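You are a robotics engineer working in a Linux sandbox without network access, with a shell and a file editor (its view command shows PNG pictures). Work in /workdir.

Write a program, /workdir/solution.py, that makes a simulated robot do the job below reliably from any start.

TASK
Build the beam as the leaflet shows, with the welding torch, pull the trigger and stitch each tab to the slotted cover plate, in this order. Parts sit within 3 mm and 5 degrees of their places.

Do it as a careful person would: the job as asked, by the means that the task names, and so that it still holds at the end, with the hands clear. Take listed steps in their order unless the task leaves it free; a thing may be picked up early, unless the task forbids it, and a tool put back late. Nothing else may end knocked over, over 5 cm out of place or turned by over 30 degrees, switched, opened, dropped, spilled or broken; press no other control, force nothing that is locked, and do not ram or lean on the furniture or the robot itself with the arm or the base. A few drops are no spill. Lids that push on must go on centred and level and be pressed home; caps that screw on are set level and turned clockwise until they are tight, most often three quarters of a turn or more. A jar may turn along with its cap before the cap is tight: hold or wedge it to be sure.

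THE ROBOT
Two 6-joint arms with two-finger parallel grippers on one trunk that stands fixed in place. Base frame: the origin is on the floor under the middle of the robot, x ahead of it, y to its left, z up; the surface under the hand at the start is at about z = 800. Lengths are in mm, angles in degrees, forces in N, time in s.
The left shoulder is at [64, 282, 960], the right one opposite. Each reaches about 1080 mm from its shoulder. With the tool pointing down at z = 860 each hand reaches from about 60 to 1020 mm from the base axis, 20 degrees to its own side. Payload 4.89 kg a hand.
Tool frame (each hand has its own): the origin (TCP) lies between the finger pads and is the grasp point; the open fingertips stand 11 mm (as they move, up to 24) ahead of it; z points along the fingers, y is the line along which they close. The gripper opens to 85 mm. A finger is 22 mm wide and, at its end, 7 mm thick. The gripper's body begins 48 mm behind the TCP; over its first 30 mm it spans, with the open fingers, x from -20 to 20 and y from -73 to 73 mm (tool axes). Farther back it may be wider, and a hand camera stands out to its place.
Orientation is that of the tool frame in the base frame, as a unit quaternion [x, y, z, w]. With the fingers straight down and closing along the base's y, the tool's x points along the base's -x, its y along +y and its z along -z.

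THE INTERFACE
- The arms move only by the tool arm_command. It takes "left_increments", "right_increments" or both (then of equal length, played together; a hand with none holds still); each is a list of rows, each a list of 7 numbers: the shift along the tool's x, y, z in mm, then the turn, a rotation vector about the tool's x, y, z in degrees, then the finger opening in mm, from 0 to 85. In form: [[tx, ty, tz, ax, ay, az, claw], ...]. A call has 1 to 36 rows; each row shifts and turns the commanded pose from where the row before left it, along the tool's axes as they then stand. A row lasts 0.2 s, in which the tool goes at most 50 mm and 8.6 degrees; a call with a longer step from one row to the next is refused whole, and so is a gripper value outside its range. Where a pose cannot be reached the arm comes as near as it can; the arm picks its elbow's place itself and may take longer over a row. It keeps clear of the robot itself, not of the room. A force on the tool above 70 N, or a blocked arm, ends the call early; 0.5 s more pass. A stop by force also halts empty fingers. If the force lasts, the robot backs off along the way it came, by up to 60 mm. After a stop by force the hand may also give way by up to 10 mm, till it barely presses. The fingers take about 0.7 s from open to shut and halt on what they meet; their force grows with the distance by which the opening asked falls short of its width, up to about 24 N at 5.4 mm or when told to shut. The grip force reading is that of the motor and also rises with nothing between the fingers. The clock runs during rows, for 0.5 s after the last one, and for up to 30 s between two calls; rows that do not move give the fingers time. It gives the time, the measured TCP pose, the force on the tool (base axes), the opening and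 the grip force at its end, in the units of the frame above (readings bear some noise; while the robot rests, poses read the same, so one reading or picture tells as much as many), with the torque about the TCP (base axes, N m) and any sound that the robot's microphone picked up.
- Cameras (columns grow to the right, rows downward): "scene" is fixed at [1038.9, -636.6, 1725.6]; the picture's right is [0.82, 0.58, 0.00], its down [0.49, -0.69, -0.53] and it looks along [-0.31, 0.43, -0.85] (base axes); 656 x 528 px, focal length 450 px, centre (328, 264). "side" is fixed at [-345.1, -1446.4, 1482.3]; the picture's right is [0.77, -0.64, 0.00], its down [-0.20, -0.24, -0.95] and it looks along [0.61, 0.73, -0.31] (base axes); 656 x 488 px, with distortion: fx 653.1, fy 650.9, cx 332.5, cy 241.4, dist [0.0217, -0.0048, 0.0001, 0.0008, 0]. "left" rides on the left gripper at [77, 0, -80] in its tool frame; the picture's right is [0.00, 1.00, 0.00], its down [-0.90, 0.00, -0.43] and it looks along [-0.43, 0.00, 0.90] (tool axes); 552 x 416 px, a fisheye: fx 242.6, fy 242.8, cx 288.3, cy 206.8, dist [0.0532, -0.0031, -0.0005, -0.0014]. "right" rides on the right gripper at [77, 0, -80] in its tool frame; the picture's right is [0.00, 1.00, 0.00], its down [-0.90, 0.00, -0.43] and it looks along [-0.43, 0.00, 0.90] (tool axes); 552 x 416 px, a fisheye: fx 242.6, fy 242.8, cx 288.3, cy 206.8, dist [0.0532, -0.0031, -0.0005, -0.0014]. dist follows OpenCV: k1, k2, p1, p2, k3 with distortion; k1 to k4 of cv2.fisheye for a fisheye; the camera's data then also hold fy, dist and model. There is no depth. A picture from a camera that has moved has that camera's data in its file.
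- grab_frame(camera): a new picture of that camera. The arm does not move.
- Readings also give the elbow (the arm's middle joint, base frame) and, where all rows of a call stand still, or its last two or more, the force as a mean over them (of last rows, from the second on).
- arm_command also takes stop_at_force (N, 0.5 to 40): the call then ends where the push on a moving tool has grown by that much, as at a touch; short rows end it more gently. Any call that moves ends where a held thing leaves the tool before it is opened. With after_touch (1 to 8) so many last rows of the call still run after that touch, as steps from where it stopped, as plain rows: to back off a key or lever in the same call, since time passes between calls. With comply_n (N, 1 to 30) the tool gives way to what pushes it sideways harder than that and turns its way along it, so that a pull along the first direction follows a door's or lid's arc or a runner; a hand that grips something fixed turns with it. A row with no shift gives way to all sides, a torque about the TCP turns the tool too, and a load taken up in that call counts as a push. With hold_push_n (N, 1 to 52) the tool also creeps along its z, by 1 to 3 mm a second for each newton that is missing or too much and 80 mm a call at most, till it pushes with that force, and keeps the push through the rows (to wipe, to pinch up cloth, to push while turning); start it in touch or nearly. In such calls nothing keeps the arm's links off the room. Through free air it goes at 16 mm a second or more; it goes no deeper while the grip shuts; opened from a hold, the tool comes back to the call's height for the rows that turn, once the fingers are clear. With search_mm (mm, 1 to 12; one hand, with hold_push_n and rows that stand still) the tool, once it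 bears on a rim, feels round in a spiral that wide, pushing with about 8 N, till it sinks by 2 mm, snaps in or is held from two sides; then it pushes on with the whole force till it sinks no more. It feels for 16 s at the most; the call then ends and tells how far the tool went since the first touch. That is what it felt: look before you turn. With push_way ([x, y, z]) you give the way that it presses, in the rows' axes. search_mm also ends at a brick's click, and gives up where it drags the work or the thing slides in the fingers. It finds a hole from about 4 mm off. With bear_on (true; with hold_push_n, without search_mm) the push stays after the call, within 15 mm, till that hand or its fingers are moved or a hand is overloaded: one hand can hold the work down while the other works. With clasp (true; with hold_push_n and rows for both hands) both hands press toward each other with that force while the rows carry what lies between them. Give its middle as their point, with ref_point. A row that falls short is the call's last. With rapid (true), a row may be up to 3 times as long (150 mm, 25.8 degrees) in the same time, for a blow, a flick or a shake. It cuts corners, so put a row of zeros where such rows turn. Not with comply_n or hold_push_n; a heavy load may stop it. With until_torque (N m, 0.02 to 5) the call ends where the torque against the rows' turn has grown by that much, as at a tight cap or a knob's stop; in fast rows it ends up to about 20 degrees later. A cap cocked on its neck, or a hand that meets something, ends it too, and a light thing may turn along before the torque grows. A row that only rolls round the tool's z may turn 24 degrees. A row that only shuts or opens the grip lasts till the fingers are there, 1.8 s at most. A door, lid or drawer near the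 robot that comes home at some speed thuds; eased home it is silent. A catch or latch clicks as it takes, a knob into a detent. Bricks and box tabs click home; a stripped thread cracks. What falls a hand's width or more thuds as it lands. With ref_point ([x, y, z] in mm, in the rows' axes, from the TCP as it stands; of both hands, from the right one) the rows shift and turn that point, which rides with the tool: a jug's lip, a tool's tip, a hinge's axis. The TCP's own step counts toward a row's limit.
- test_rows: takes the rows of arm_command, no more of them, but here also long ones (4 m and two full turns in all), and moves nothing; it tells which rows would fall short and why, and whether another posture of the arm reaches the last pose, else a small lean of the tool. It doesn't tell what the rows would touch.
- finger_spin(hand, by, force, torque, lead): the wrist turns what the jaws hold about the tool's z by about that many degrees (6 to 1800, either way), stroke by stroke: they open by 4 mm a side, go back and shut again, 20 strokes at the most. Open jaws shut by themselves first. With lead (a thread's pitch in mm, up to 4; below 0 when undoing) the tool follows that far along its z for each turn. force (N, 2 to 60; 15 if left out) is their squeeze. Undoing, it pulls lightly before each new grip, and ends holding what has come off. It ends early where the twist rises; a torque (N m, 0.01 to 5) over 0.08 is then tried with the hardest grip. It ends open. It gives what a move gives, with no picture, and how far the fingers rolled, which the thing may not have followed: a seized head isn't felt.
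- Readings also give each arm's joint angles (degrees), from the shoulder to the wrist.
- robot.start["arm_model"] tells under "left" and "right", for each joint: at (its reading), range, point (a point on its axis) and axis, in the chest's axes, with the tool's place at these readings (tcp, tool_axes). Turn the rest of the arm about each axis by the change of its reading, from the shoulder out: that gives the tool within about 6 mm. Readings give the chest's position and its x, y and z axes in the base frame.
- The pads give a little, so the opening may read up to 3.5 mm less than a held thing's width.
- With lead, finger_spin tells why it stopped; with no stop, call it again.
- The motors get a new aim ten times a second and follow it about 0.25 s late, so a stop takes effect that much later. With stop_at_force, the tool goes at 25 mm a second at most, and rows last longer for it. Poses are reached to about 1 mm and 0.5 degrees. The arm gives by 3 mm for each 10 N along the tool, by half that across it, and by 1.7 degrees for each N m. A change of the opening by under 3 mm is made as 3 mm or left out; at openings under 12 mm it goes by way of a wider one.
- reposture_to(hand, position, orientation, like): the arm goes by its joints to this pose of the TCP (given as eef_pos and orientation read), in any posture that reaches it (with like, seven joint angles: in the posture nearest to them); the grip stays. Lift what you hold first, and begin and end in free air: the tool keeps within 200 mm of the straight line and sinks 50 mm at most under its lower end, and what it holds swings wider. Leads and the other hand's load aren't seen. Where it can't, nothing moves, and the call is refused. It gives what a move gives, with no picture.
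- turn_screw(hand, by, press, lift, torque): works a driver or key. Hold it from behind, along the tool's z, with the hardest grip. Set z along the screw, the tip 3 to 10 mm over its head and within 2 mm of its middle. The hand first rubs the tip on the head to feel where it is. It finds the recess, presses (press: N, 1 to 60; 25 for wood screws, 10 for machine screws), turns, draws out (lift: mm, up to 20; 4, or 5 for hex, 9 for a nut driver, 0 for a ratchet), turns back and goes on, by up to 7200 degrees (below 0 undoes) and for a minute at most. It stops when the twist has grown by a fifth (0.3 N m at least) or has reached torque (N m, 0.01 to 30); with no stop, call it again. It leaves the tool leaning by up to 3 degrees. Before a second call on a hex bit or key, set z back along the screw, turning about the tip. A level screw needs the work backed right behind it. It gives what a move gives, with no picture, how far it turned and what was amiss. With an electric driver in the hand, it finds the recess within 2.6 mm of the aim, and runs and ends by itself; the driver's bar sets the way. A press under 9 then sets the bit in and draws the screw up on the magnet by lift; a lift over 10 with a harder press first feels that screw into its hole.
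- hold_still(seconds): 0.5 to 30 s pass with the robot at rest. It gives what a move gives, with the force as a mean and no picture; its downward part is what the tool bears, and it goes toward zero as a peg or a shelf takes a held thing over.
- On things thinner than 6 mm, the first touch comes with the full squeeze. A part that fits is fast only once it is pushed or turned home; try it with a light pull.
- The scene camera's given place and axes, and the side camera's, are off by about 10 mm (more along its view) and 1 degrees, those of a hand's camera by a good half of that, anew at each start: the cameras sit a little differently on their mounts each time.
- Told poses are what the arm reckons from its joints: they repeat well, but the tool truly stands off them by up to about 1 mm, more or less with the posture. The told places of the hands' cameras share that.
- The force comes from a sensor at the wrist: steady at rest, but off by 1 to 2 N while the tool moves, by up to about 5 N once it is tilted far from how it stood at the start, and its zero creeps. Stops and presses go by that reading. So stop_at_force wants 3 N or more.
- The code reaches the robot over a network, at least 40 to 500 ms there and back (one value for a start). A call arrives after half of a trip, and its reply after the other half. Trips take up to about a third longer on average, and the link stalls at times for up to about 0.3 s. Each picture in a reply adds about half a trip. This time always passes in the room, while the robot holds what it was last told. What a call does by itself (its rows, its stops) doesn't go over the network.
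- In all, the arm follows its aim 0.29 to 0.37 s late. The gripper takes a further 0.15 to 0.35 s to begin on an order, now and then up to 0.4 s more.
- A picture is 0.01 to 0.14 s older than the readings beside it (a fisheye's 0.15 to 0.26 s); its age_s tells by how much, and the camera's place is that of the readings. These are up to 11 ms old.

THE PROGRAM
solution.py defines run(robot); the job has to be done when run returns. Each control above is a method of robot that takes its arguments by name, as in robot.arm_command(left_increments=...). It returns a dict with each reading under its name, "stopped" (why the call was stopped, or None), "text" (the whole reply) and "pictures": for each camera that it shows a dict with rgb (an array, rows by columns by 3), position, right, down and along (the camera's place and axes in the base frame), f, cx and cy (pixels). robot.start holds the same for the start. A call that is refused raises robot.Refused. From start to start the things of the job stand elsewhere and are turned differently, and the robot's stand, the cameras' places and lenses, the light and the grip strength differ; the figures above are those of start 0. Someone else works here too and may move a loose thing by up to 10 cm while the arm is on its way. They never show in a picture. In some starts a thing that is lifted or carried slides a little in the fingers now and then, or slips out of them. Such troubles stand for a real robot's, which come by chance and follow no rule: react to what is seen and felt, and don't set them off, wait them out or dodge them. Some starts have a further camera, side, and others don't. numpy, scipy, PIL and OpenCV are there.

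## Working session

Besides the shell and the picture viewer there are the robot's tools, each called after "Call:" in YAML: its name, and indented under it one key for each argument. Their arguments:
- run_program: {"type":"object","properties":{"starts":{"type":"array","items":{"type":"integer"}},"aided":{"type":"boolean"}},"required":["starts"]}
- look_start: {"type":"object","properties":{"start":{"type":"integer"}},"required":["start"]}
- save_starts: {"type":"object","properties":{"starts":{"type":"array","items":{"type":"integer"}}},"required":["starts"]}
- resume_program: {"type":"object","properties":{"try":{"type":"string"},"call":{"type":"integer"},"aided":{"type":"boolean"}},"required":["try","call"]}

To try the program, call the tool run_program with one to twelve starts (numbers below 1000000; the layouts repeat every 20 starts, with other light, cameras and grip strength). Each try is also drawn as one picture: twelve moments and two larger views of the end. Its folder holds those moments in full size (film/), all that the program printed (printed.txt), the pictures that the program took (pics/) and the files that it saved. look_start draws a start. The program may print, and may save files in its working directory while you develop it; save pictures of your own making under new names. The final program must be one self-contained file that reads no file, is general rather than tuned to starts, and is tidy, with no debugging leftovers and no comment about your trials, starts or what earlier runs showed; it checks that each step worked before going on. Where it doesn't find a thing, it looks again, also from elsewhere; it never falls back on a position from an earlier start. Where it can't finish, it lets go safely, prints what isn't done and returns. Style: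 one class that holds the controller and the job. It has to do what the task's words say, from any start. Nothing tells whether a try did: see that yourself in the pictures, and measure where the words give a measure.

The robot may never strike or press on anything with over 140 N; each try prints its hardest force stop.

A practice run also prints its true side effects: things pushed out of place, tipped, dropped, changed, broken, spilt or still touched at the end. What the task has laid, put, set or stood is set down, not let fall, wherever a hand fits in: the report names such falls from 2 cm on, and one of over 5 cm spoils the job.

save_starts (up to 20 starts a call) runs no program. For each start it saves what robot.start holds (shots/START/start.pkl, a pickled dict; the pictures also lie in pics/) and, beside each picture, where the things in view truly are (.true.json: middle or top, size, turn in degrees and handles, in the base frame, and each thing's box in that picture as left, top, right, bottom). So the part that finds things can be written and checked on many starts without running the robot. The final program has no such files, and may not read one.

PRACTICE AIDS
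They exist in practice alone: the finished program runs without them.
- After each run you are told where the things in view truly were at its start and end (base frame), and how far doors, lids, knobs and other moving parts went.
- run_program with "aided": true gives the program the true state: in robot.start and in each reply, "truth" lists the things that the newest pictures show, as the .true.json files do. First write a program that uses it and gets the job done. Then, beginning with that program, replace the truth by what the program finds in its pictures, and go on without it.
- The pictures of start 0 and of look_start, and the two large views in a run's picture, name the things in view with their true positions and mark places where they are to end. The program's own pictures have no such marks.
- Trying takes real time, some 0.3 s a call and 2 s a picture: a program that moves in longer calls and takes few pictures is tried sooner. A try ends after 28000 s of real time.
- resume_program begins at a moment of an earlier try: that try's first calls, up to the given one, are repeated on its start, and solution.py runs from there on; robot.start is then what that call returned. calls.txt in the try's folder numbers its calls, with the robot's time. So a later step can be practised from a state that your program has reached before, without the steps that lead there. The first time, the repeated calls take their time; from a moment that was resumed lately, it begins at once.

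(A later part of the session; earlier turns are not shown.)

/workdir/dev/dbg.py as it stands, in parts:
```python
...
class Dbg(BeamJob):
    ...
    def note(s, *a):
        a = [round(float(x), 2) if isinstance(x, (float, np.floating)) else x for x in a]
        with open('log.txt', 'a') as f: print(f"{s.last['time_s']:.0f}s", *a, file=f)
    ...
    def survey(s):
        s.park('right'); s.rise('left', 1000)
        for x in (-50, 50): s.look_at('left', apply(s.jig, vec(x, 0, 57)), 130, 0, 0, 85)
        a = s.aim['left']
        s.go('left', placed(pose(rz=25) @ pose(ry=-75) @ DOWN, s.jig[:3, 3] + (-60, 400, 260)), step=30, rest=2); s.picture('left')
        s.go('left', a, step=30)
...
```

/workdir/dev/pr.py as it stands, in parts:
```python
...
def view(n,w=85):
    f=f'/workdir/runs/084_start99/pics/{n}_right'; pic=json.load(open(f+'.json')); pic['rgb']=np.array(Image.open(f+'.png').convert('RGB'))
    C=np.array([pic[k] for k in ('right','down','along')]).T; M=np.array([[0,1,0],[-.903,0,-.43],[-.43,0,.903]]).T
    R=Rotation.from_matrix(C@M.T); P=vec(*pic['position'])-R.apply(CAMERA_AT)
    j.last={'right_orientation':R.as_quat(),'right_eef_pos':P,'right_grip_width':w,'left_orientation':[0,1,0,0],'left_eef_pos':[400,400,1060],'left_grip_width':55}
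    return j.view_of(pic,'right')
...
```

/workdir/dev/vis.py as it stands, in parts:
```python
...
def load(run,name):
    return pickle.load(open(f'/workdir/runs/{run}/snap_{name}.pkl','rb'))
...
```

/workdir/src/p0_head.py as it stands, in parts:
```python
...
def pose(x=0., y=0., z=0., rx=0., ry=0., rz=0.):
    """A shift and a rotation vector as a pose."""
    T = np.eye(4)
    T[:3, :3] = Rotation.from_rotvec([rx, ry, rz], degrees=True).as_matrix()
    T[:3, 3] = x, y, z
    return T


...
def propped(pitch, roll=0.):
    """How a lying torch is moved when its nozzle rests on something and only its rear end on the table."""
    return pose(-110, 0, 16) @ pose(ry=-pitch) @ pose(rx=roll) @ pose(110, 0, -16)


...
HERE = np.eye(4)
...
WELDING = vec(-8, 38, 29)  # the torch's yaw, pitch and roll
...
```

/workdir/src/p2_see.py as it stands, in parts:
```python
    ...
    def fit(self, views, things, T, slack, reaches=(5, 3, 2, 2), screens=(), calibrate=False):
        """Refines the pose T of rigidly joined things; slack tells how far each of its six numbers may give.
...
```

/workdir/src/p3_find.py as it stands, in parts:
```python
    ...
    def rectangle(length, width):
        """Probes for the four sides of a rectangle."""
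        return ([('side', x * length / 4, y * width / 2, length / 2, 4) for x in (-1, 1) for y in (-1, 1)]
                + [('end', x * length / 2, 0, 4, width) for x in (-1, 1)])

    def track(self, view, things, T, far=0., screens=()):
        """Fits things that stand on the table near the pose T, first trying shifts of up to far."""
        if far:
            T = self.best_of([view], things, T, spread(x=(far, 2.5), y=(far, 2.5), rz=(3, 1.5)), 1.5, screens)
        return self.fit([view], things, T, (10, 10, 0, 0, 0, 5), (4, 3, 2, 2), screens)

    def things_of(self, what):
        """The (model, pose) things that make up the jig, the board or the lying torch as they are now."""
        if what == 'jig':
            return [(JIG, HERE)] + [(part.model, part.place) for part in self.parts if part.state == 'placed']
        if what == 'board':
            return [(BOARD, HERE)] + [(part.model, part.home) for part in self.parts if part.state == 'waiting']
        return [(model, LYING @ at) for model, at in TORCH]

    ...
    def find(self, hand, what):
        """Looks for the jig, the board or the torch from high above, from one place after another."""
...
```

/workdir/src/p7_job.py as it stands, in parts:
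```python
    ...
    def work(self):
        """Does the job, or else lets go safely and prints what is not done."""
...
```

```bash
cd /workdir && cat src/p5_torch.py src/p6_weld.py
```

```text
    # ------------------------------------------------------------------ handling the torch

    @staticmethod
    def torch_at(point, position, yaw, pitch, roll=0.):
        """The torch with this point of it at position, turned left from the base's y, nose down and trigger down."""
        T = pose(rz=90 + yaw) @ pose(ry=pitch) @ pose(rx=-roll)
        return placed(T, position - T[:3, :3] @ point[:3, 3])

    def watch(self, views, T, pivot, changes, blur):
        """The held torch's pose, which may have moved by such changes about the pivot on it since it was at T."""
        things = [(model, inv(pivot) @ at) for model, at in TORCH]
        G = self.lock_on(views, things, T @ pivot, changes, blur, (4, 4, 4, 4, 4, 4))
        G, share = self.fit(views, things, G, (8, 8, 8, 8, 8, 8), (3, 2, 2))
        self.note('watch', parts_of(inv(T @ pivot) @ G), share)
        if share < .6:
            raise Trouble('the torch is not where the hands should have it')
        return G @ inv(pivot)

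    def watch_carried(self, views, T):
        return self.watch(views, T, CARRY_GRIP, spread(x=(6, 6), z=(16, 4), ry=(18, 2), rz=(12, 1)), 2)

    def see_nozzle(self):
        """Measures the nozzle in a new view of the left camera, and returns that view."""
        view = self.picture('left')
        nozzle = [(NOZZLE, inv(NECK) @ TIP)]
        for held, changes in ((self.in_left, spread(x=(4, 4), z=(12, 3), ry=(10, 1.25), rz=(7, 1))),
                              (inv(NECK_GRIP), spread(x=(8, 4), z=(9, 3), ry=(20, 1.25), rz=(8, 1))),
                              (self.in_left, spread(x=(8, 4), z=(36, 4), ry=(16, 2), rz=(7, 1)))):
            found = self.lock_on([view], nozzle, view.tool @ held @ NECK, changes, 1.2, (4, 2, 4, 0, 4, 4))
            found, share = self.fit([view], nozzle, found, (20, 4, 20, 0, 20, 20), (3, 2, 2, 2))
            self.note('wire', parts_of(inv(view.tool @ inv(NECK_GRIP) @ NECK) @ found), share, 'elev', np.degrees(np.arcsin(-found[2, 0])), self.last['left_force'], self.last['right_force'], self.last['left_torque'][2], self.width('left'), self.width('right'))
            if share > .72:
                self.in_left = inv(view.tool) @ found @ inv(NECK)
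                view.screens.append((NOZZLE_SCREEN, found @ inv(NECK) @ TIP))
                return view
        raise Trouble('the nozzle is not where the hands should have it')

    def watch_hanging(self):
        views = [self.see_nozzle(), self.picture('right')]
        views[0].screens.pop()
        T = self.watch(views, views[0].tool @ self.in_left, NECK, spread(rx=(24, 1), ry=(3, 1), rz=(2, .5)), 2.5)
        self.in_left = inv(views[0].tool) @ T
        return T

    def carry(self, T, goal, hands, **options):
        """Takes the torch from the pose T to goal with these hands. Returns goal."""
        change = goal @ inv(T)
        stopped = self.move({hand: change @ self.aim[hand] for hand in hands}, about=apply(T, TIP[:3, 3]),
                            **{'step': 10, 'turn': 3, **options})
        if min(self.width(hand) for hand in hands) < 10:
            raise Trouble('the torch slipped out of a hand')
        if stopped and 'stop_at_force' not in options:
            raise Trouble(f'the torch could not be carried: {stopped}')
        return goal

    def find_torch(self):
        """Looks for the torch. Once handled it may have fallen onto something, so its lean is measured too."""
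        self.find('right', 'torch')
        if self.torch_home is not None:
            views = [self.look_at('right', apply(self.torch, vec(along, 0, 20)), 260, yaw, tilt, 85)
                     for along, yaw, tilt in ((0, 0, 0), (130, 0, -25), (60, 60, 0))]
            things, flat = self.things_of('torch'), pose(*self.torch[:2, 3], TABLE_Z, rz=heading(self.torch))
            shifts = spread(x=(21, 3), y=(21, 3), rz=(6, 2))
            guesses = [self.best_of(views, things, flat @ propped(pitch, roll), shifts, 2)
                       for pitch in range(0, 17, 4) for roll in range(-40, 41, 20)]
            T, share = max((self.fit(views, things, T, (8,) * 6) for T in guesses), key=lambda fit: fit[1])
            self.note('fallen', parts_of(inv(flat) @ T), share, apply(T @ LYING, (44.5, 22.7, 0)))
            if share > .62:
                self.torch = T

    def take_torch(self):
        """Picks the torch up by its handle with the right hand. Returns its pose."""
        self.find_torch()
        for _ in range(6):
            goal = self.torch @ LYING @ CARRY_GRIP
            if not self.refresh(self.look_from('right', goal @ pose(z=-90), 65), 'torch'):
                self.find_torch()
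                continue
            goal = self.torch @ LYING @ CARRY_GRIP
            self.go('right', goal @ pose(z=-35), step=20, rest=1)
            self.settle('right', goal @ pose(z=-35))
            if not self.go('right', self.shifted('right', goal), step=10, stop_at_force=8):
                if self.grip('right', 0) > 28:
                    if self.torch_home is None:
                        self.torch_home = self.torch @ LYING
                    self.in_right = inv(self.aim['right']) @ self.torch @ LYING
                    self.rise('right', goal[2, 3] + 20, step=4)
                    if self.width('right') > 28:
                        self.rise('right', goal[2, 3] + 90, step=7)
                    if self.width('right') > 28:
                        return self.aim['right'] @ self.in_right
            self.note('torch missed', self.width('right'), self.last['stopped'])
            self.grip('right', 65)
            self.rise('right', CARRY_Z)
        raise Trouble('the torch could not be picked up')

    def hand_over(self, T):
        """Takes the torch's neck in the left hand too, and lowers its handle to where it can hang."""
        for along in range(-170, 90, 10):
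            stage = self.torch_at(HERE, apply(self.jig, vec(along, -135, 115)), 12, -3)
            hanging = self.torch_at(NECK, [*apply(stage, NECK[:3, 3])[:2], 935], 12, -17)
            if self.overreach('left', hanging @ NECK_GRIP) < -8:
                break
        T = self.carry(T, stage, ['right'], rest=3)
        views = [self.picture('right')]
        T = self.watch_carried(views, T)
        self.go('left', self.reachable('left', pose(z=60) @ T @ NECK_GRIP @ pose(20, 70, -70)), 55, step=45)
        for offset in (pose(20, 70, -70), pose(0, 0, -60)):
            views.append(self.look_from('left', T @ NECK_GRIP @ offset))
            T = self.watch_carried(views, T)
        self.go('left', self.shifted('left', T @ NECK_GRIP), step=12, rest=1, stop_at_force=8)
        if not 10 < self.grip('left', 0) < 20:
            raise Trouble('the neck of the torch was missed')
        self.in_left = inv(NECK_GRIP)
        self.carry(T, hanging, HANDS, rest=2)

    def regrip(self, grip):
        """Moves the right hand to this grip while the torch hangs from the left one. Returns the torch's pose."""
        self.grip('right', 85)
        T = self.watch_hanging()
        here = inv(T) @ self.measured('right')
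        self.go('right', T @ placed(grip, (here[0, 3], grip[1, 3], max(here[2, 3], grip[2, 3]))), step=10, turn=5)
        self.go('right', T @ grip, step=10, turn=5, rest=2)
        T = self.watch_hanging()
        self.settle('right', T @ grip)
        self.in_right = inv(grip)
        if self.grip('right', 0) < 28:
            raise Trouble('the handle of the torch was missed')
        self.note('regrip', self.width('right'), self.last['right_finger_force'], self.last['right_force'])
        return T

    def hand_back(self):
        """Takes the hanging torch's weight in the right hand and frees the left one. Returns the torch's pose."""
        if self.width('left') < 10:
            raise Trouble('the torch slipped out of the left hand')
        T = self.regrip(CARRY_GRIP)
        T = self.carry(T, self.torch_at(NECK, apply(T, NECK[:3, 3]), heading(T) - 90, -3), HANDS, rest=2)
        self.grip('left', 55)
        self.go('left', self.aim['left'] @ pose(z=apply(self.in_left, NECK[:3, 3])[2] - 65), step=15)
        views = [self.look_from('left', self.aim['left'] @ pose(20, 70, -10)), self.picture('right')]
        self.park('left')
        return self.watch_carried(views, T)

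    def lay_down(self, T):
        """Sets the torch down where it lay, and takes the right hand away."""
        self.set_down('right', self.torch_home @ inv(T) @ self.aim['right'])
        self.torch = self.torch_home @ inv(LYING)

    def torch_is_back(self):
        """Whether the torch is seen lying where it was taken from."""
        self.find('right', 'torch')
        off = parts_of(inv(self.torch_home) @ self.torch @ LYING)
        self.note('back', off)
        return np.linalg.norm(off[:3]) < 20 and abs(off[5]) < 6

    # ------------------------------------------------------------------ welding

    def tip(self):
        """Where the wire's tip is, in the jig's frame."""
        return apply(inv(self.jig) @ self.measured('left') @ self.in_left, TIP[:3, 3])

    def guide(self, points):
        """Leads the wire's tip with both hands through these points of the jig's frame, a row for each."""
        shifts = (np.array(points, float) - self.tip()) @ self.jig[:3, :3].T
        stopped = self.send({hand: [pose(*shift) @ self.aim[hand] for shift in shifts] for hand in HANDS})
        if stopped:
            raise Trouble(f'the torch could not be guided: {stopped}')

    def tip_to(self, *point):
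        count = int(np.linalg.norm(point - self.tip()) / 8) + 1
        self.guide([*np.linspace(self.tip(), point, count + 1)[1:], point, point, point])

    def see_work(self):
        """Measures the nozzle and the cover plate in one view, and returns that view."""
        view = self.see_nozzle()
        T, share = self.track(view, [(COVER, self.parts[-1].place)], self.jig, 0, self.beads())
        self.note('work', parts_of(inv(self.jig) @ T)[[0, 1, 5]], share)
        if share < .55:
            raise Trouble('the beam is not where it was')
        self.jig = T
        self.note('tip', self.tip())
        slide = parts_of(inv(NECK) @ NECK_GRIP @ self.in_left @ NECK)
        if abs(slide[2]) > 14 or abs(slide[4]) > 18:
            raise Trouble('the neck of the torch slides in the fingers')
        if self.width('right') < 37:
            raise Trouble('the trigger is no longer pulled')
        return view

    def beads(self):
        return [(BEAD, self.jig @ pose(x)) for x in self.struck]

    def hover(self, x):
        """Brings the wire over the near end of the tab at x, steep enough to touch first."""
        spot = vec(x, STRIKE, COVER_TOP + 10)
        for _ in range(5):
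            self.tip_to(*spot)
            T = self.see_work().tool @ self.in_left
            wire = T @ TIP
            lack = WIRE_SLOPE + np.degrees(np.arcsin(wire[2, 0]))
            if lack > 3:
                self.note('steepen', lack)
                turned = pose(0, 0, 0, *lack * unit(np.cross(vec(0, 0, 1), wire[:3, 0])))
                self.carry(T, pose(*wire[:3, 3]) @ turned @ pose(*-wire[:3, 3]) @ T, HANDS, turn=1.5)
            elif np.linalg.norm(spot - self.tip()) < 2.5:
                return
        raise Trouble('the wire does not stay over its tab')

    def gap_shades(self, x):
        """Draws the torch back to look at the tab at x.

        Returns, for each millimetre of it, the shade of the darkest 2 mm across the slot as a share of the plate's.
        """
        across, along = np.meshgrid(np.arange(-12, 12.1, .5), np.arange(-8, 8.1))
        slot = np.abs(across[0]) <= 2.5
        for back in (24, 30, 36):
            self.tip_to(x - 2, STRIKE + back, COVER_TOP + 18)
            view = self.see_work()
            points = apply(self.jig, np.stack([x + across, along, np.full(along.shape, COVER_TOP)], -1))
            self.note('in sight', self.in_sight(view, points[:, slot].reshape(-1, 3)).mean())
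            if self.in_sight(view, points[:, slot].reshape(-1, 3)).all():
                shade = self.sample(view.rgb, self.project(view, points)).mean(2)
                seam = np.sort(shade[:, slot], axis=1) / np.median(shade[np.abs(across) >= 8])
                self.note('covered', x, x in self.struck, np.sort(seam[:, :4].mean(1))[[0, 2, 8, -1]], np.sort(seam.max(1))[[0, 2, 8, -1]])
                return np.where(seam[:, -1] > .8, seam[:, :4].mean(1), 0)
        raise Trouble('a tab does not come into sight')

    def stitch(self, x):
        """Strikes the arc with a touch and draws the wire along over the tab at x, till a bead hides its dark gap."""
        start, end, up = vec(x, STRIKE, COVER_TOP), vec(x, FINISH, COVER_TOP), vec(0, 0, 1)
        depths = [1.5, 1.5, 3., 3.]
        shades = self.gap_shades(x)
        open_gap = self.struck.setdefault(x, np.median(shades))
        while np.sum(shades < open_gap + .17) > 2:
            if not depths:
                raise Trouble('the torch lays no bead')
            depth = depths.pop(0)
            seam = np.linspace(start, end, 26) + (3.5 - depth) * up
            self.hover(x)
            self.guide([start + 6 * up, start + 3 * up, start, start - depth * up, start - depth * up, *seam[1:],
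                        seam[-1], end + 8 * up, end + 16 * up])
            self.last = self.robot.hold_still(seconds=3)
            shades = self.gap_shades(x)
        self.open_tabs.remove(x)

    def stitch_tabs(self):
        """Pulls the trigger, stands the torch up over the beam, stitches the open tabs and lets it hang again."""
        T = self.regrip(TRIGGER_GRIP)
        untwisted = self.aim['left'] @ inv(NECK_GRIP)
        T = self.carry(T, pose(*apply(T, NECK[:3, 3]) - apply(untwisted, NECK[:3, 3])) @ untwisted, ['right'])
        held, path = inv(self.aim['left']) @ T, [T]
        first, hanging = apply(T, TIP[:3, 3]), vec(heading(T) - 90, -np.degrees(np.arcsin(T[2, 0])), 0)
        try:
            for stage in (.25, .5, .75, 1):
                tip = first + stage * (apply(self.jig, vec(75, 0, COVER_TOP + 38)) - first)
                goal = self.torch_at(TIP, tip, *(hanging + stage * (WELDING - hanging)))
                path.append(self.carry(path[-1], goal, HANDS, rest=3))
                view = self.see_nozzle()
                if stage == .5 and not self.refresh(view, 'jig', self.beads()):
                    if not self.spot(view, 'jig'):
                        raise Trouble('the beam was not found')
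            self.see_work()
            for x in list(self.open_tabs):
                self.stitch(x)
        finally:
            self.swing_back(held, path[:-1])

    def swing_back(self, held, path):
        """Takes the torch, held so in the left hand, back along this path to where it hangs."""
        if self.width('left') < 10:
            raise Trouble('the torch slipped out of the left hand')
        if self.width('right') < 28:
            self.grip('right', 85)
            self.go('right', self.aim['right'] @ pose(z=-70), step=15)
        T = self.aim['left'] @ held
        for goal in [pose(z=20) @ T, *path[::-1]]:
            T = self.carry(T, goal, HANDS)

    def weld(self):
        """Stitches the tabs and puts the torch back; after a mishap the torch is set down and taken anew."""
        self.park('left')
        for _ in range(5):
            try:
                T = self.take_torch()
                if self.open_tabs:
                    self.hand_over(T)
                    try:
                        self.stitch_tabs()
                    except Trouble as trouble:
                        print(f'Stitching was broken off: {trouble}.')
                    T = self.hand_back()
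                self.lay_down(T)
            except Trouble as trouble:
                print(f'The torch is set down: {trouble}.')
                self.let_go()
            if not self.open_tabs and self.torch_is_back():
                self.torch_home = None
                return
        raise Trouble('the torch could not be worked')
```

```bash
cd /workdir && cat src/p3_find.py src/p7_job.py src/p9_run.py; cat dev/mk.sh dev/r99.py dev/pr2.py dev/gs.py
```

```text
    # ------------------------------------------------------------------ finding

    def candidates(self, view, probes, height, centre, radius, yaws, count=8):
        """Likely poses on the table of a thing whose plan view shows each probe's cue (cue, x, y, length, width)."""
        cell = 2.5
        ticks = np.arange(-radius, radius + cell, cell)
        plan = np.stack([*np.meshgrid(ticks, ticks), np.full((len(ticks),) * 2, height)], -1)
        found = []
        for yaw in yaws:
            T = pose(centre[0], centre[1], TABLE_Z, rz=yaw)
            pixels = self.project(view, apply(T, plan))
            photo = cv2.GaussianBlur(self.sample(view.rgb, pixels), (0, 0), .7)
            eye = apply(inv(T), self.camera(view)[:3, 3])
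            steep = np.linalg.norm(plan - eye, axis=2) < 2.3 * eye[2]
            inside = (self.in_picture(view, pixels) & steep).astype(np.float32)
            tint = photo / (photo.sum(2, keepdims=True) + .15)
            tint /= np.median(tint[inside > 0], axis=0) if inside.any() else 1
            cues = {'dark': lambda: np.clip((.65 - photo.max(2)) / .3, 0, 1),
                    'red': lambda: np.clip((tint[..., 0] - tint[..., 1:].max(2) - .15) / .5, 0, 1),
                    'blue': lambda: np.clip((tint[..., 2] - tint[..., :2].max(2) - .1) / .35, 0, 1),
                    'wood': lambda: np.clip((tint[..., 0] - tint[..., 2] - .1) / .2, 0, 1),
                    'bare': lambda: np.clip((.3 - tint[..., 0] + tint[..., 2]) / .2, 0, 1),
                    'end': lambda: np.tanh(np.linalg.norm(cv2.Sobel(photo, -1, 1, 0), axis=2) / .7),
                    'side': lambda: np.tanh(np.linalg.norm(cv2.Sobel(photo, -1, 0, 1), axis=2) / .7)}
            cues = {name: cues[name]() * inside for name in {probe[0] for probe in probes}}
            score = 0
            for name, x, y, length, width in probes:
                mean = cv2.blur(cues[name], (max(1, round(length / cell)), max(1, round(width / cell))))
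                mean = cv2.warpAffine(mean, np.float32([[1, 0, -x / cell], [0, 1, -y / cell]]), mean.shape[::-1])
                score = score + np.sqrt(np.maximum(mean, 0))
            peaks = np.argwhere(score == cv2.dilate(score, np.ones((9, 9), np.uint8)))
            for row, column in sorted(peaks, key=lambda p: -score[p[0], p[1]])[:3]:
                found.append((score[row, column], T @ pose(ticks[column], ticks[row])))
        return distinct(found, count)

    @staticmethod
    def rectangle(length, width):
        """Probes for the four sides of a rectangle."""
        return ([('side', x * length / 4, y * width / 2, length / 2, 4) for x in (-1, 1) for y in (-1, 1)]
                + [('end', x * length / 2, 0, 4, width) for x in (-1, 1)])

    def track(self, view, things, T, far=0., screens=()):
        """Fits things that stand on the table near the pose T, first trying shifts of up to far."""
        if far:
            T = self.best_of([view], things, T, spread(x=(far, 2.5), y=(far, 2.5), rz=(3, 1.5)), 1.5, screens)
        return self.fit([view], things, T, (10, 10, 0, 0, 0, 5), (4, 3, 2, 2), screens)

    def things_of(self, what):
        """The (model, pose) things that make up the jig, the board or the lying torch as they are now."""
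        if what == 'jig':
            return [(JIG, HERE)] + [(part.model, part.place) for part in self.parts if part.state == 'placed']
        if what == 'board':
            return [(BOARD, HERE)] + [(part.model, part.home) for part in self.parts if part.state == 'waiting']
        return [(model, LYING @ at) for model, at in TORCH]

    def spot(self, view, what):
        """Searches all of this view for the jig, the board or the torch. False if it is not there."""
        flips, height = [HERE], 10
        if what == 'jig':
            probes, yaws = self.rectangle(240, 120), np.arange(0, 180, 4)
            probes += [('dark', x, 0, 100, 100) for x in (-55, 55)] + [('red', x, 0, 25, 60) for x in (-97, 97)]
        elif what == 'board':
            probes, yaws, flips = self.rectangle(230, 260), np.arange(-90, 90, 4), [HERE, pose(rz=180)]
            for cue, margin in (('wood', -5), ('bare', 6)):
                probes += [probe for s in (-1, 1)
                           for probe in ((cue, s * (115 + margin), 0, 8, 240), (cue, 0, s * (130 + margin), 210, 8))]
        else:
            probes = [('dark', -20, 0, 60, 24), ('dark', 45, 0, 60, 24), ('red', 44, 23, 32, 5), ('blue', 87, 0, 8, 24)]
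            yaws, height = np.arange(0, 360, 4), 20
            if self.torch_home is not None:
                flips += [propped(pitch) for pitch in (5, 9, 13)]
        best, merit, things = None, .66, self.things_of(what)
        for T in self.candidates(view, probes, height, view.tool[:2, 3], 420, yaws):
            for flip in flips:
                fitted = self.track(view, things, T @ flip, 7.5)[0]
                share = self.fit([view], things, fitted, (10, 10, 6, 1.5, 1.5, 3), (3, 2, 2))[1]
                self.note('  try', share)
                if share > merit:
                    best, merit = fitted, share
            if merit > .76:
                break
        self.note('spot', what, merit)
        if best is not None:
            setattr(self, what, best @ pose(rz=180) if what == 'jig' and best[1, 0] < 0 else best)
        return best is not None

    def find(self, hand, what):
        """Looks for the jig, the board or the torch from high above, from one place after another."""
        known = getattr(self, what)
        first = vec(650, {'jig': -100, 'board': 170, 'torch': -350}[what]) if known is None else known[:2, 3]
        farthest = (800 if first[1] < -200 else 720, 280)
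        self.rise(hand, 960)
        for offset in ((0, 0), (-70, -90), (-70, 90), (90, 0), (-160, 0)):
            if self.spot(self.look_from(hand, pose(*np.minimum(first + offset, farthest), 1100) @ DOWN), what):
                return
        raise Trouble(f'the {what} was not found')

    def refresh(self, view, what, screens=()):
        """Measures the jig, the board or the torch anew in a close view; False if it is not about where it was."""
        for far in (0, 12.5):
            T, share = self.track(view, self.things_of(what), getattr(self, what), far, screens)
            self.note('refresh', what, parts_of(inv(getattr(self, what)) @ T)[[0, 1, 5]], share)
            if share > .62:
                setattr(self, what, T)
                return True
        return False

    def calibrate(self, hand):
        """Finds how the hand's camera truly sits on its mount, from several views of the empty jig."""
        jig = [(JIG, HERE)]
        changes = spread(x=(15, 3), y=(15, 3), z=(8, 8), rz=(1.5, 1.5))
        corners = JIG.points[::20]
        for attempt in range(3):
            self.mount[hand] = HERE
            if attempt or self.jig is None:
                self.find(hand, 'jig')
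            seen = []
            for yaw, tilt, along, distance in ((0, 0, 0, 210), (-90, 0, 30, 190), (0, 0, 90, 165), (0, -25, 0, 210),
                                               (0, 0, -90, 165), (80, 0, -30, 190)):
                view = self.look_at(hand, apply(self.jig, vec(along, 0, 12)), distance, yaw, tilt, 85)
                T = self.best_of([view], jig, self.jig, changes, 2)
                T, share = self.fit([view], jig, T, (10, 10, 10, 1, 1, 2))
                if share > .5:
                    seen.append((view, T))
            if len(seen) < 5:
                continue

            def misses(x):
                return np.concatenate([
                    self.project(v, apply(self.jig @ pose(x[6], x[7], rz=x[8]), corners), v.told @ pose(*x[:6]))
                    - self.project(v, apply(T, corners)) for v, T in seen]).ravel()

            x = least_squares(misses, np.zeros(9), loss='soft_l1').x
            self.mount[hand], T = pose(*x[:6]), self.jig @ pose(x[6], x[7], rz=x[8])
            views = [view for view, _ in seen]
            for _ in range(2):
                T = self.fit(views, jig, T, (10, 10, .3, 0, 0, 2), (3, 2, 2), calibrate=True)[0]
            singles = [self.fit([view], jig, T, (5, 5, 0, 0, 0, 2), (3, 2)) for view in views]
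            if all(share > .6 and np.linalg.norm(single[:3, 3] - T[:3, 3]) < 1.2 for single, share in singles):
                self.jig = placed(T, [*T[:2, 3], TABLE_Z])
                return
        raise Trouble(f'the {hand} camera could not be calibrated')

    # ------------------------------------------------------------------ the job

    def set_down(self, hand, goal):
        """Takes the hand over the goal, lowers it till what it holds bears on something, and lets go."""
        self.rise(hand, goal[2, 3] + 90, step=10)
        self.go(hand, placed(goal, [*goal[:2, 3], self.aim[hand][2, 3]]), step=10, turn=3)
        self.go(hand, pose(z=55) @ goal, step=10, rest=3)
        self.go(hand, pose(z=-6) @ goal, step=4, stop_at_force=8)
        self.note('set down', parts_of(inv(goal) @ self.measured(hand)), self.last[hand + '_force'])
        self.grip(hand, min(85, self.width(hand) + 30))
        self.go(hand, self.aim[hand] @ pose(z=-50), step=10)

    def let_go(self):
        """Sets down whatever is still held, a part in its holder and the torch on the table, and parks the hands."""
        holders = [hand for hand in HANDS if self.opening[hand] == 0 and self.width(hand) > 2]
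        for hand in HANDS:
            if hand not in holders[:1]:
                self.grip(hand, 85 if hand == 'right' else 55)
                if self.aim[hand][2, 3] < 1050:
                    self.go(hand, self.aim[hand] @ pose(z=-60), step=15)
                self.park(hand)
        for hand in holders[:1]:
            goals = [self.over(self.board @ part.home, part.grip) for part in self.parts if part.state == 'loose']
            if not goals and hand == 'right':
                goals = [self.torch_home @ inv(self.in_right)]
            goals = goals or [pose(-y / 8, y) @ self.torch_home @ NECK_GRIP for y in range(0, 400, 20)]
            goal = min(goals, key=lambda goal: max(0, self.overreach(hand, pose(z=100) @ goal)))
            self.set_down(hand, self.reachable(hand, goal))
            self.park(hand)

    def work(self):
        """Does the job, or else lets go safely and prints what is not done."""
        try:
            self.build()
            self.weld()
            self.park('right')
            print('The beam is built, each tab is stitched and the torch is back in its place.')
        except (Trouble, self.robot.Refused) as trouble:
            missing = [part.name for part in self.parts if part.state != 'placed']
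            undone = [f'still to be fitted: {", ".join(missing)}'] if missing else []
            undone += [f'tabs still to be stitched: {len(self.open_tabs)}'] if self.open_tabs else []
            undone += ['the torch may not be back in its place'] if self.torch_home is not None else []
            print(f'Stopped because {trouble}; {"; ".join(undone)}.')
            try:
                self.let_go()
            except (Trouble, self.robot.Refused) as trouble:
                print(f'The hands could not be cleared: {trouble}.')


def run(robot):
    BeamJob(robot).work()
#!/bin/bash
cd /workdir; cat src/p[0-8]*.py dev/dbg.py dev/$1.py > solution.py; python -m py_compile solution.py
def run(robot):
    j = Dbg(robot); cal = pickle.load(open('/workdir/runs/085_start99/cal.pkl', 'rb'))
    j.mount, j.jig, j.board = cal['mount'], cal['jig'], cal['board']
    j.torch = cal['torch']; j.torch_home = j.torch @ LYING; j.open_tabs.remove(75); j.struck = {75.: .3}
    for p in j.parts: p.state = 'placed'
    j.build = lambda: None
    j.work(); j.survey()
from off import *
import os
for d in sorted(glob.glob('/workdir/runs/07[145]*')):
    name=os.path.basename(d)
    if not os.path.exists(d+'/log.txt'): continue
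    n=[int(l.split()[2]) for l in open(d+'/log.txt') if ' pic ' in l and 'torch_is_back' in l]
    if not n: continue
    j,v=V(name,n[0]); j.torch_home=I4; o=[]; j.note=lambda *a: o.append(round(a[-1],2))
    t=time.time(); j.spot(v,'torch'); print(name,o,parts_of(j.torch)[2:5],round(time.time()-t,1))
import glob,os,pickle,re,sys,numpy as np
np.set_printoptions(suppress=True,precision=1,linewidth=200)
rows=[]
for d in sorted(sum([glob.glob(f'/workdir/runs/{r}*') for r in sys.argv[1:]],[])):
    if not os.path.exists(d+'/log.txt'): continue
    n=None; W=[]; F=None
    for l in open(d+'/log.txt'):
        w=l.split()
        if len(w)>2 and w[1]=='pic': n=int(w[2])
        if len(w)>2 and w[1]=='wire':
            x=[float(t) for t in re.findall(r'-?\d+\.?\d*',l[l.index('['):])]
            if x[7]>28 and x[6]>.72:
                W.append(x)
                if F is None:
                    last=pickle.load(open(f'{d}/v{n:03d}.pkl','rb'))['last']; F=last['left_finger_force'],last['right_finger_force'],last['right_torque'],last['left_torque']
    if W:
        W=np.array(W); rows.append((F[1],os.path.basename(d),F[0],'z',W[[1,-1],2],'ry',W[[1,-1],4],'L',W[1,8:11],'R',W[1,11:14],'w',W[-1,-1], 'jig',pickle.load(open(f'{d}/v{n:03d}.pkl','rb'))['jig'][:2,3].round(-1)))
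for r in sorted(rows,key=lambda r:r[0]): print(*r)
```

```bash
cd /workdir && cat src/p1_move.py; diff -r src src_bak_084; ls runs | tail -30
```

```text
    """The controller and the job."""

    def __init__(self, robot):
        self.robot = robot
        self.last = robot.start
        self.aim = {hand: self.measured(hand) for hand in HANDS}
        self.opening = {hand: min(85., self.width(hand)) for hand in HANDS}
        self.axis = {hand: vec(*robot.start['arm_model'][hand]['point'][0][:2]) for hand in HANDS}
        self.mount = {hand: HERE for hand in (*HANDS, None)}
        self.jig = self.board = self.torch = self.torch_home = self.in_left = self.in_right = None
        self.open_tabs, self.struck, self.blocked = sorted(STATIONS, reverse=True), {}, 0
        self.parts = (
            [SimpleNamespace(name='rail', model=RAIL, home=pose(0, y, 9), place=pose(0, at, 12), thick=4,
                             grip=46, entry=14) for y, at in zip(RAIL_HOLDERS, (-20, 20))]
            + [SimpleNamespace(name='rib', model=RIB, home=pose(x, 2, 9, rz=90), place=pose(at, 0, 12, rz=90),
                               thick=4, grip=46, entry=40) for x, at in zip(RIB_HOLDERS, STATIONS)]
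            + [SimpleNamespace(name='cover plate', model=COVER, home=pose(0, -94, 25), place=pose(0, 0, 52),
                               thick=50, grip=13, entry=5)])
        for part in self.parts:
            part.state = 'waiting'

    # ------------------------------------------------------------------ moving

    def measured(self, hand):
        T = np.eye(4)
        T[:3, :3] = Rotation.from_quat(self.last[hand + '_orientation']).as_matrix()
        return placed(T, self.last[hand + '_eef_pos'])

    def width(self, hand):
        return self.last[hand + '_grip_width']

    def send(self, paths, **options):
        """Plays a row to each pose of each hand's path. Returns why the robot stopped early, or None.

        The robot takes shifts to a tenth of a millimetre, so each row makes up for the rounding of the one before.
        """
        for first in range(0, max(map(len, paths.values())), 36):
            rows = {hand + '_increments': [] for hand in paths}
            for hand, path in paths.items():
                for T in path[first:first + 36]:
                    change = parts_of(inv(self.aim[hand]) @ T)
                    row = [*change[:3].round(1).tolist(), *change[3:].round(2).tolist()]
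                    self.aim[hand] = self.aim[hand] @ pose(*row)
                    rows[hand + '_increments'].append([*row, float(self.opening[hand])])
            self.last = self.robot.arm_command(**rows, **options)
            if self.last['stopped']:
                self.aim.update({hand: self.measured(hand) for hand in paths})
                break
            short = [hand for hand in paths if f'{hand} hand out of reach' in self.last['text']]
            if short:
                self.note('SHORT', {h: (parts_of(self.aim[h]), parts_of(self.measured(h)), self.last[h + '_joint angles']) for h in short})
                missed = max(np.linalg.norm((self.aim[hand] - self.measured(hand))[:3, 3]) for hand in short)
                self.last = self.robot.hold_still(seconds=1)
                self.aim.update({hand: self.measured(hand) for hand in short})
                if missed > 20:
                    raise Trouble('a pose is out of reach')
        return self.last['stopped']

    def move(self, goals, step=35., turn=8., rest=0, about=None, **options):
        """Takes each hand straight to its goal; about is a point that rides along and goes straight instead.

        Returns why the move stopped early, or None.
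        """
        starts = {hand: self.aim[hand] for hand in goals}
        lags = {hand: starts[hand][:3, 3] - self.measured(hand)[:3, 3] for hand in goals}
        count = 1
        for hand, goal in goals.items():
            change = parts_of(inv(starts[hand]) @ goal)
            angle, arm = np.linalg.norm(change[3:]), 0 if about is None else np.linalg.norm(about - goal[:3, 3])
            length = max(np.linalg.norm(change[:3]), np.radians(angle) * arm)
            count = max(count, int(np.ceil(max(length / step, angle / turn))))
        stopped = self.send({hand: [between(starts[hand], goal, min(1, (k + 1) / count), about)
                                    for k in range(count + rest)] for hand, goal in goals.items()}, **options)
        if stopped and 'on the row' in stopped:
            for hand, goal in goals.items():
                way = goal[:3, 3] - starts[hand][:3, 3]
                done = (self.measured(hand)[:3, 3] + lags[hand] - starts[hand][:3, 3]) @ way / max(way @ way, 1e-6)
                self.aim[hand] = between(starts[hand], goal, np.clip(done, 0, 1))
        return stopped

    def go(self, hand, goal, opening=None, **options):
        if opening is not None:
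            self.opening[hand] = opening
        return self.move({hand: goal}, **options)

    def shifted(self, hand, goal):
        """The pose to command so that the measured pose becomes goal, given how the arm lags its aim now."""
        here, aim = self.measured(hand), self.aim[hand]
        return placed(goal @ inv(here) @ aim, aim[:3, 3] + goal[:3, 3] - here[:3, 3])

    def settle(self, hand, goal):
        """Brings the measured pose onto goal as closely as the arm allows, unless something holds it off."""
        for _ in range(4):
            error, lag = (parts_of(inv(self.measured(hand)) @ T) for T in (goal, self.aim[hand]))
            if np.linalg.norm(error[:3]) < .2 and np.linalg.norm(error[3:]) < .1:
                return
            if np.linalg.norm(lag[:3]) > 4:
                self.go(hand, goal, step=15, rest=2)
                return
            if self.go(hand, self.shifted(hand, goal), step=15, rest=2):
                return

    def grip(self, hand, opening):
        self.go(hand, self.aim[hand], opening, rest=5)
        return self.width(hand)

    def rise(self, hand, height, step=20):
        if self.aim[hand][2, 3] < height - 1:
            return self.go(hand, placed(self.aim[hand], [*self.aim[hand][:2, 3], height]), step=step)

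    def overreach(self, hand, goal):
        """By how much the wrist would lie beyond its comfortable reach."""
        wrist = apply(goal, vec(0, 0, -242)) - (*self.axis[hand], 960)
        radius = np.sqrt(wrist[:2] @ wrist[:2] - 127 ** 2)
        turn = np.arctan2(wrist[1], wrist[0]) + np.sign(self.axis[hand][1]) * np.arctan2(127, radius)
        link = 100 * unit(np.cross(vec(np.sin(turn), -np.cos(turn), 0), goal[:3, 2]))
        return np.hypot(radius - link[:2] @ vec(np.cos(turn), np.sin(turn)), wrist[2] - link[2]) - 805

    def reachable(self, hand, goal):
        """The goal, drawn in toward the arm as far as its reach demands."""
        inward = unit(self.axis[hand] - apply(goal, vec(0, 0, -242))[:2])
        return pose(*inward * max(0., self.overreach(hand, goal) + 10)) @ goal

    def park(self, hand):
        side = np.sign(self.axis[hand][1])
        goal = pose(400, side * 400, 1060) @ DOWN
        if not np.allclose(self.aim[hand], goal, atol=.2):
            self.rise(hand, 960)
            self.go(hand, goal, step=45)

    def picture(self, hand):
        return self.view_of(self.robot.grab_frame(camera=hand)['pictures'][hand], hand)

    def look_from(self, hand, goal, opening=None):
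        self.go(hand, self.reachable(hand, goal), opening, step=45, rest=2)
        lag = parts_of(inv(self.measured(hand)) @ self.aim[hand])
        if np.linalg.norm(lag[:3]) > 1.8 or np.linalg.norm(lag[3:]) > .8:
            self.last = self.robot.hold_still(seconds=.5)
            self.note('SYNC', hand, lag, parts_of(inv(self.measured(hand)) @ self.aim[hand]))
            self.aim[hand] = self.measured(hand)
        return self.picture(hand)

    def look_at(self, hand, target, distance, yaw=0., tilt=0., opening=None):
        turned = pose(rz=yaw) @ pose(ry=tilt) @ DOWN
        goal = placed(turned, target - turned[:3, :3] @ (CAMERA_AT + distance * CAMERA_ALONG))
        return self.look_from(hand, goal, opening)
diff -r src/p0_head.py src_bak_084/p0_head.py
74,78d73
< def propped(pitch, roll=0.):
<     """How a lying torch is moved when its nozzle rests on something and only its rear end on the table."""
<     return pose(-110, 0, 16) @ pose(ry=-pitch) @ pose(rx=roll) @ pose(110, 0, -16)
< 
< 
diff -r src/p3_find.py src_bak_084/p3_find.py
71,72d70
<             if self.torch_home is not None:
<                 flips += [propped(pitch) for pitch in (5, 9, 13)]
diff -r src/p5_torch.py src_bak_084/p5_torch.py
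57,71d56
<     def find_torch(self):
<         """Looks for the torch. Once handled it may have fallen onto something, so its lean is measured too."""
<         self.find('right', 'torch')
<         if self.torch_home is not None:
<             views = [self.look_at('right', apply(self.torch, vec(along, 0, 20)), 260, yaw, tilt, 85)
<                      for along, yaw, tilt in ((0, 0, 0), (130, 0, -25), (60, 60, 0))]
<             things, flat = self.things_of('torch'), pose(*self.torch[:2, 3], TABLE_Z, rz=heading(self.torch))
<             shifts = spread(x=(21, 3), y=(21, 3), rz=(6, 2))
<             guesses = [self.best_of(views, things, flat @ propped(pitch, roll), shifts, 2)
<                        for pitch in range(0, 17, 4) for roll in range(-40, 41, 20)]
<             T, share = max((self.fit(views, things, T, (8,) * 6) for T in guesses), key=lambda fit: fit[1])
<             self.note('fallen', parts_of(inv(flat) @ T), share, apply(T @ LYING, (44.5, 22.7, 0)))
<             if share > .62:
<                 self.torch = T
< 
74c59
<         self.find_torch()
---
>         self.find('right', 'torch')
78c63
<                 self.find_torch()
---
>                 self.find('right', 'torch')
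075_start80
075_start83
075_start84
075_start85
075_start92
075_start95
076_start83
077_start40
078_start40
079_start83
080_start40
081_start83
082_start40
083_start1
083_start2
083_start3
084_start86
084_start87
084_start88
084_start89
084_start90
084_start91
084_start93
084_start94
084_start96
084_start97
084_start98
084_start99
085_start99
086_start99
```

```bash
cd /workdir && python - <<'E'
import re
s=open('src/p3_find.py').read()
old=s[s.index("        flips, height = [HERE], 10\n"):s.index("    def find(self, hand, what):")]
new='''        rounds, height = [[HERE]], 10
        if what == 'jig':
            probes, yaws = self.rectangle(240, 120), np.arange(0, 180, 4)
            probes += [('dark', x, 0, 100, 100) for x in (-55, 55)] + [('red', x, 0, 25, 60) for x in (-97, 97)]
        elif what == 'board':
            probes, yaws, rounds = self.rectangle(230, 260), np.arange(-90, 90, 4), [[HERE, pose(rz=180)]]
            for cue, margin in (('wood', -5), ('bare', 6)):
                probes += [probe for s in (-1, 1)
                           for probe in ((cue, s * (115 + margin), 0, 8, 240), (cue, 0, s * (130 + margin), 210, 8))]
        else:
            probes = [('dark', -20, 0, 60, 24), ('dark', 45, 0, 60, 24), ('red', 44, 23, 32, 5), ('blue', 87, 0, 8, 24)]
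            yaws, height = np.arange(0, 360, 4), 20
            if self.torch_home is not None:
                rounds.append([propped(pitch) for pitch in (5, 9, 13)])
        best, merit, things = None, .66, self.things_of(what)
        candidates = self.candidates(view, probes, height, view.tool[:2, 3], 420, yaws)
        for flips in rounds:
            for T in candidates:
                for flip in flips:
                    fitted = self.track(view, things, T @ flip, 7.5)[0]
                    share = self.fit([view], things, fitted, (10, 10, 6, 1.5, 1.5, 3), (3, 2, 2))[1]
                    self.note('  try', share)
                    if share > merit:
                        best, merit = fitted, share
                if merit > .76:
                    break
            self.note('spot', what, merit)
            if best is not None:
                setattr(self, what, best @ pose(rz=180) if what == 'jig' and best[1, 0] < 0 else best)
                return True
        return False

'''
open('src/p3_find.py','w').write(s.replace(old,new))
E
sed -n 175,200p runs/084_start99/calls.txt | cut -c1-200; cat dev/dbg.py; cat dev/cont.py; cat dev/cal.py; ls runs/085_start99 runs/084_start99 | head -40
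```

```text
175 313.1 s arm_command
176 313.3 s grab_frame
177 315.7 s arm_command
178 315.9 s grab_frame
179 317.7 s arm_command
180 319.1 s arm_command
181 320.6 s arm_command
182 322.0 s arm_command
183 323.4 s arm_command
184 325.8 s arm_command
185 328.4 s arm_command
186 329.8 s arm_command
187 331.6 s arm_command
188 335.2 s arm_command
189 335.5 s grab_frame
190 338.2 s arm_command
191 338.4 s grab_frame
192 340.7 s arm_command
193 342.1 s arm_command
194 343.5 s arm_command
195 344.9 s arm_command
196 347.0 s arm_command
197 349.4 s arm_command
198 350.8 s arm_command
199 352.2 s arm_command
200 352.4 s grab_frame


import pickle, traceback
np.set_printoptions(suppress=True, precision=2, linewidth=200)
class Dbg(BeamJob):
    count = 0; log = None
    def __init__(s, robot):
        if 'arm_model' not in robot.start: robot.start['arm_model'] = pickle.load(open('/workdir/shots/0/start.pkl', 'rb'))['arm_model']
        BeamJob.__init__(s, robot)
    def note(s, *a):
        a = [round(float(x), 2) if isinstance(x, (float, np.floating)) else x for x in a]
        with open('log.txt', 'a') as f: print(f"{s.last['time_s']:.0f}s", *a, file=f)
    def picture(s, hand):
        reply = s.robot.grab_frame(camera=hand); raw = reply['pictures'][hand]; s.truth = {t['name']: t for t in reply.get('truth') or []}
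        v = s.view_of(raw, hand); s.count += 1
        d = dict(pic=raw, last={k: x for k, x in s.last.items() if k != 'pictures'}, hand=hand, mount=dict(s.mount), jig=s.jig, board=s.board, truth=s.truth, more=dict(torch=s.torch, T=getattr(s, 'T', None), in_left=s.in_left), states=[p.state for p in s.parts], by=[f.name for f in traceback.extract_stack()][-5:-1])
        pickle.dump(d, open(f'v{s.count:03d}.pkl', 'wb')); s.note('pic', s.count, hand, *d['by'][1:])
        return v
    def move(s, goals, *a, **k):
        st = BeamJob.move(s, goals, *a, **k)
        heard = [l for l in s.last['text'].split('\n') if l.startswith('heard') or 'reach' in l or 'leant' in l]
        if (st and 'on the row' not in st) or heard: s.note('MOVE', st, heard, [f.name for f in traceback.extract_stack()][-5:-1])
        return st
    def watch(s, views, T, *a):
        T = BeamJob.watch(s, views, T, *a); s.T = T; s.check(T); return T
    def check(s, T):
        a, b, n = T[:3, :3].T
        o = ['   ypr', vec(heading(T) - 90, -np.degrees(np.arcsin(a[2])), np.degrees(np.arctan2(-b[2], n[2]))), 'H', T[:3, 3], 'tip', apply(T, TIP[:3, 3])]
        if getattr(s, 'checking', 0) and 'truth' in s.last:
            tr = {t['name']: t for c in ('scene', 'left') for t in s.robot.grab_frame(camera=c)['truth']}
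            for name, p in (('torch trigger', (44.5, 22.7 - tr.get('torch trigger', {}).get('now', 0), 0)), ('gas nozzle', apply(TIP, (-31.5, 0, 0)))):
                if name in tr: o += [name[-7:], (vec(*tr[name]['centre']) - apply(T, p)) @ T[:3, :3], tr[name].get('now', '')]
        s.note(*o)
    def restore(s, path):
        d = pickle.load(open(path, 'rb'))
        for p, st in zip(s.parts, d.pop('states')): p.state = st
        d.pop('count', 0); s.__dict__.update(d)
    def keep(s, name):
        s.note('KEEP', name); pickle.dump({k: v for k, v in s.__dict__.items() if k not in ('robot', 'last', 'parts', 'truth')} | {'states': [p.state for p in s.parts]}, open(name + '.pkl', 'wb'))
    def survey(s):
        s.park('right'); s.rise('left', 1000)
        for x in (-50, 50): s.look_at('left', apply(s.jig, vec(x, 0, 57)), 130, 0, 0, 85)
        a = s.aim['left']
        s.go('left', placed(pose(rz=25) @ pose(ry=-75) @ DOWN, s.jig[:3, 3] + (-60, 400, 260)), step=30, rest=2); s.picture('left')
        s.go('left', a, step=30)
    def see_work(s):
        v = BeamJob.see_work(s); s.note('  lag', *[(s.aim[h] - s.measured(h))[:3, 3] for h in HANDS])
        if 'torch trigger' in s.truth or 'welding torch' in s.truth: s.note('  truth', *[(k, s.truth[k]['centre']) for k in ('welding torch', 'gas nozzle') if k in s.truth], 'noz err', vec(*s.truth['gas nozzle']['centre']) - apply(v.tool @ s.in_left @ TIP, (-31.5, 0, 0)) if 'gas nozzle' in s.truth else '')
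        return v
    def see_nozzle(s):
        v = BeamJob.see_nozzle(s)
        if getattr(s, 'both', 0) and s.width('right') < 60:
            r = s.picture('right'); w = SimpleNamespace(**vars(v)); w.screens = v.screens[:-1]
            things = [(m, inv(NECK) @ at) for m, at in TORCH[::2]]; G0 = v.tool @ s.in_left @ NECK
            G = s.ranked([r], things, G0, spread(rx=(30, 1), ry=(2, 1), rz=(1, .5)), 2.5)[0]
            G, sh = s.fit([w, r], things, G, (8,) * 6, (5, 4, 3, 2, 2)); T = G @ inv(NECK); s.in_left = inv(v.tool) @ T
            a, b, n = T[:3, :3].T
            s.note('   BOTH ypr', vec(heading(T) - 90, -np.degrees(np.arcsin(a[2])), np.degrees(np.arctan2(-b[2], n[2]))), sh, 'in right', parts_of(TRIGGER_GRIP @ inv(r.tool) @ T))
        return v
import glob
def run(robot):
    j = Dbg(robot)
    for d in glob.glob('/workdir/runs/0[6-9]*/end.pkl'):
        last = [l for l in open(d[:-7] + 'log.txt') if 'KEEP end' in l]
        if last and abs(float(last[-1].split('s')[0]) - robot.start['time_s']) < 1.5 and 'loose' in pickle.load(open(d, 'rb'))['states']: break
    else: raise SystemExit('no state')
    print(d); j.restore(d)
    try:
        for part in j.parts:
            if part.state == 'loose':
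                j.locate = lambda hand, part: None
                j.fit_part(part); k = [p is part for p in j.parts].index(True); del j.locate
                if k < 5: j.fit_part(j.parts[k + 1])
                break
        print('built')
    except Trouble as t: print(t)
def run(robot):
    j = Dbg(robot)
    j.park('left'); j.calibrate('right'); j.park('right'); j.calibrate('left'); j.find('left', 'board'); j.park('left'); j.find('right', 'torch')
    j.keep('cal')
runs/084_start99:
calls.txt
film
film.png
pics
printed.txt
solution.py

runs/085_start99:
cal.pkl
calls.txt
film
film.png
log.txt
pics
printed.txt
solution.py
v001.pkl
v002.pkl
v003.pkl
v004.pkl
v005.pkl
v006.pkl
v007.pkl
v008.pkl
v009.pkl
v010.pkl
v011.pkl
v012.pkl
v013.pkl
v014.pkl
v015.pkl
```

```bash
cd /workdir && cat > dev/w99.py <<'E'
def run(robot):
    WELDING[:] = -8, 25, 45
    j = Dbg(robot); cal = pickle.load(open('/workdir/runs/085_start99/cal.pkl', 'rb'))
    j.mount, j.jig, j.board = cal['mount'], cal['jig'], cal['board']
    j.torch = cal['torch']
    for p in j.parts: p.state = 'placed'
    j.build = lambda: None
    j.work(); j.survey()
E
dev/mk.sh w99; grep -E ' wire | tip | work ' runs/086_start99/log.txt | head -24 | cut -c1-220
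```

```text
592s pic 6 right work weld hand_over
592s    ypr [10.22 -5.81  0.74] H [ 722.1  -254.9   915.01] tip [575.95  40.14 946.02]
601s    ypr [10.21 -4.72  3.1 ] H [ 722.04 -254.78  915.97] tip [575.91  41.14 937.19]
617s    ypr [10.14 -5.14  1.66] H [ 721.83 -253.48  915.65] tip [576.01  42.23 941.45]
647s wire [ 0.42 -0.67  0.33  0.01 -0.38 -2.33] 0.99 elev -14.12 [-0.3, -2.3, -0.5] [-0.4, 0.3, 0.8] -0.61 17.2 84.6
647s    ypr [  8.33 -16.39  -3.58] H [ 703.44 -247.92  865.24] tip [569.17  38.93 960.39]
656s wire [ 0.38 -0.61  0.1   2.47 -0.62 -2.38] 0.96 elev -14.32 [-0.5, -2.5, -0.4] [0.0, 0.3, -0.2] -0.62 17.2 84.6
656s    ypr [  8.45 -14.78  -6.77] H [ 703.87 -249.03  869.57] tip [569.25  38.85 961.06]
675s wire [ 0.2  -0.7  -0.95  5.93 -0.18  0.45] 0.92 elev 1.47 [0.0, -1.4, 1.0] [-0.6, 1.0, -9.5] -0.39 16.0 39.8
679s wire [ 0.3  -0.67 -0.33  5.94 -0.69  0.7 ] 0.92 elev 16.35 [-2.9, 0.2, 5.3] [3.3, -0.4, -15.1] -0.48 15.6 38.6
683s wire [ 0.27 -0.75 -0.11  5.94 -1.34  1.05] 0.9 elev 30.56 [-6.1, 3.7, 6.5] [7.4, -4.5, -16.7] -0.34 15.6 39.4
686s wire [ 0.27 -0.72  0.27  5.94 -1.98  1.08] 0.88 elev 43.82 [-8.2, 6.1, 5.8] [9.7, -7.9, -16.9] -0.21 15.6 39.4
686s wire [ 0.28 -0.72  0.3   5.94 -1.96  1.08] 0.88 elev 43.83 [-8.2, 6.1, 5.8] [9.7, -7.9, -16.9] -0.21 15.6 39.4
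686s work [0.54 0.06 0.01] 0.95
686s tip [ 80.54   4.22 101.8 ]
691s wire [ 0.38 -0.79  0.61  5.93 -1.66  1.41] 0.96 elev 44.11 [-10.1, 6.5, 5.9] [12.4, -7.2, -16.5] -0.24 15.6 39.4
691s work [ 0.22 -0.13 -0.06] 0.83
691s tip [22.27 37.73 74.68]
693s wire [ 0.33 -0.69  0.47  5.94 -1.79  1.32] 0.97 elev 43.97 [-9.4, 5.6, 5.8] [10.9, -7.0, -16.4] -0.21 15.6 39.4
693s work [ 0.07 -0.09  0.11] 0.97
693s tip [25.23 12.71 67.19]
708s wire [ 0.69 -0.83  2.82  5.99 -7.28  2.19] 0.95 elev 38.26 [-8.9, 7.5, 5.1] [12.0, -8.6, -15.8] -0.21 15.2 39.8
708s work [0.26 0.16 0.02] 0.77
708s tip [29.65 42.24 83.56]
```

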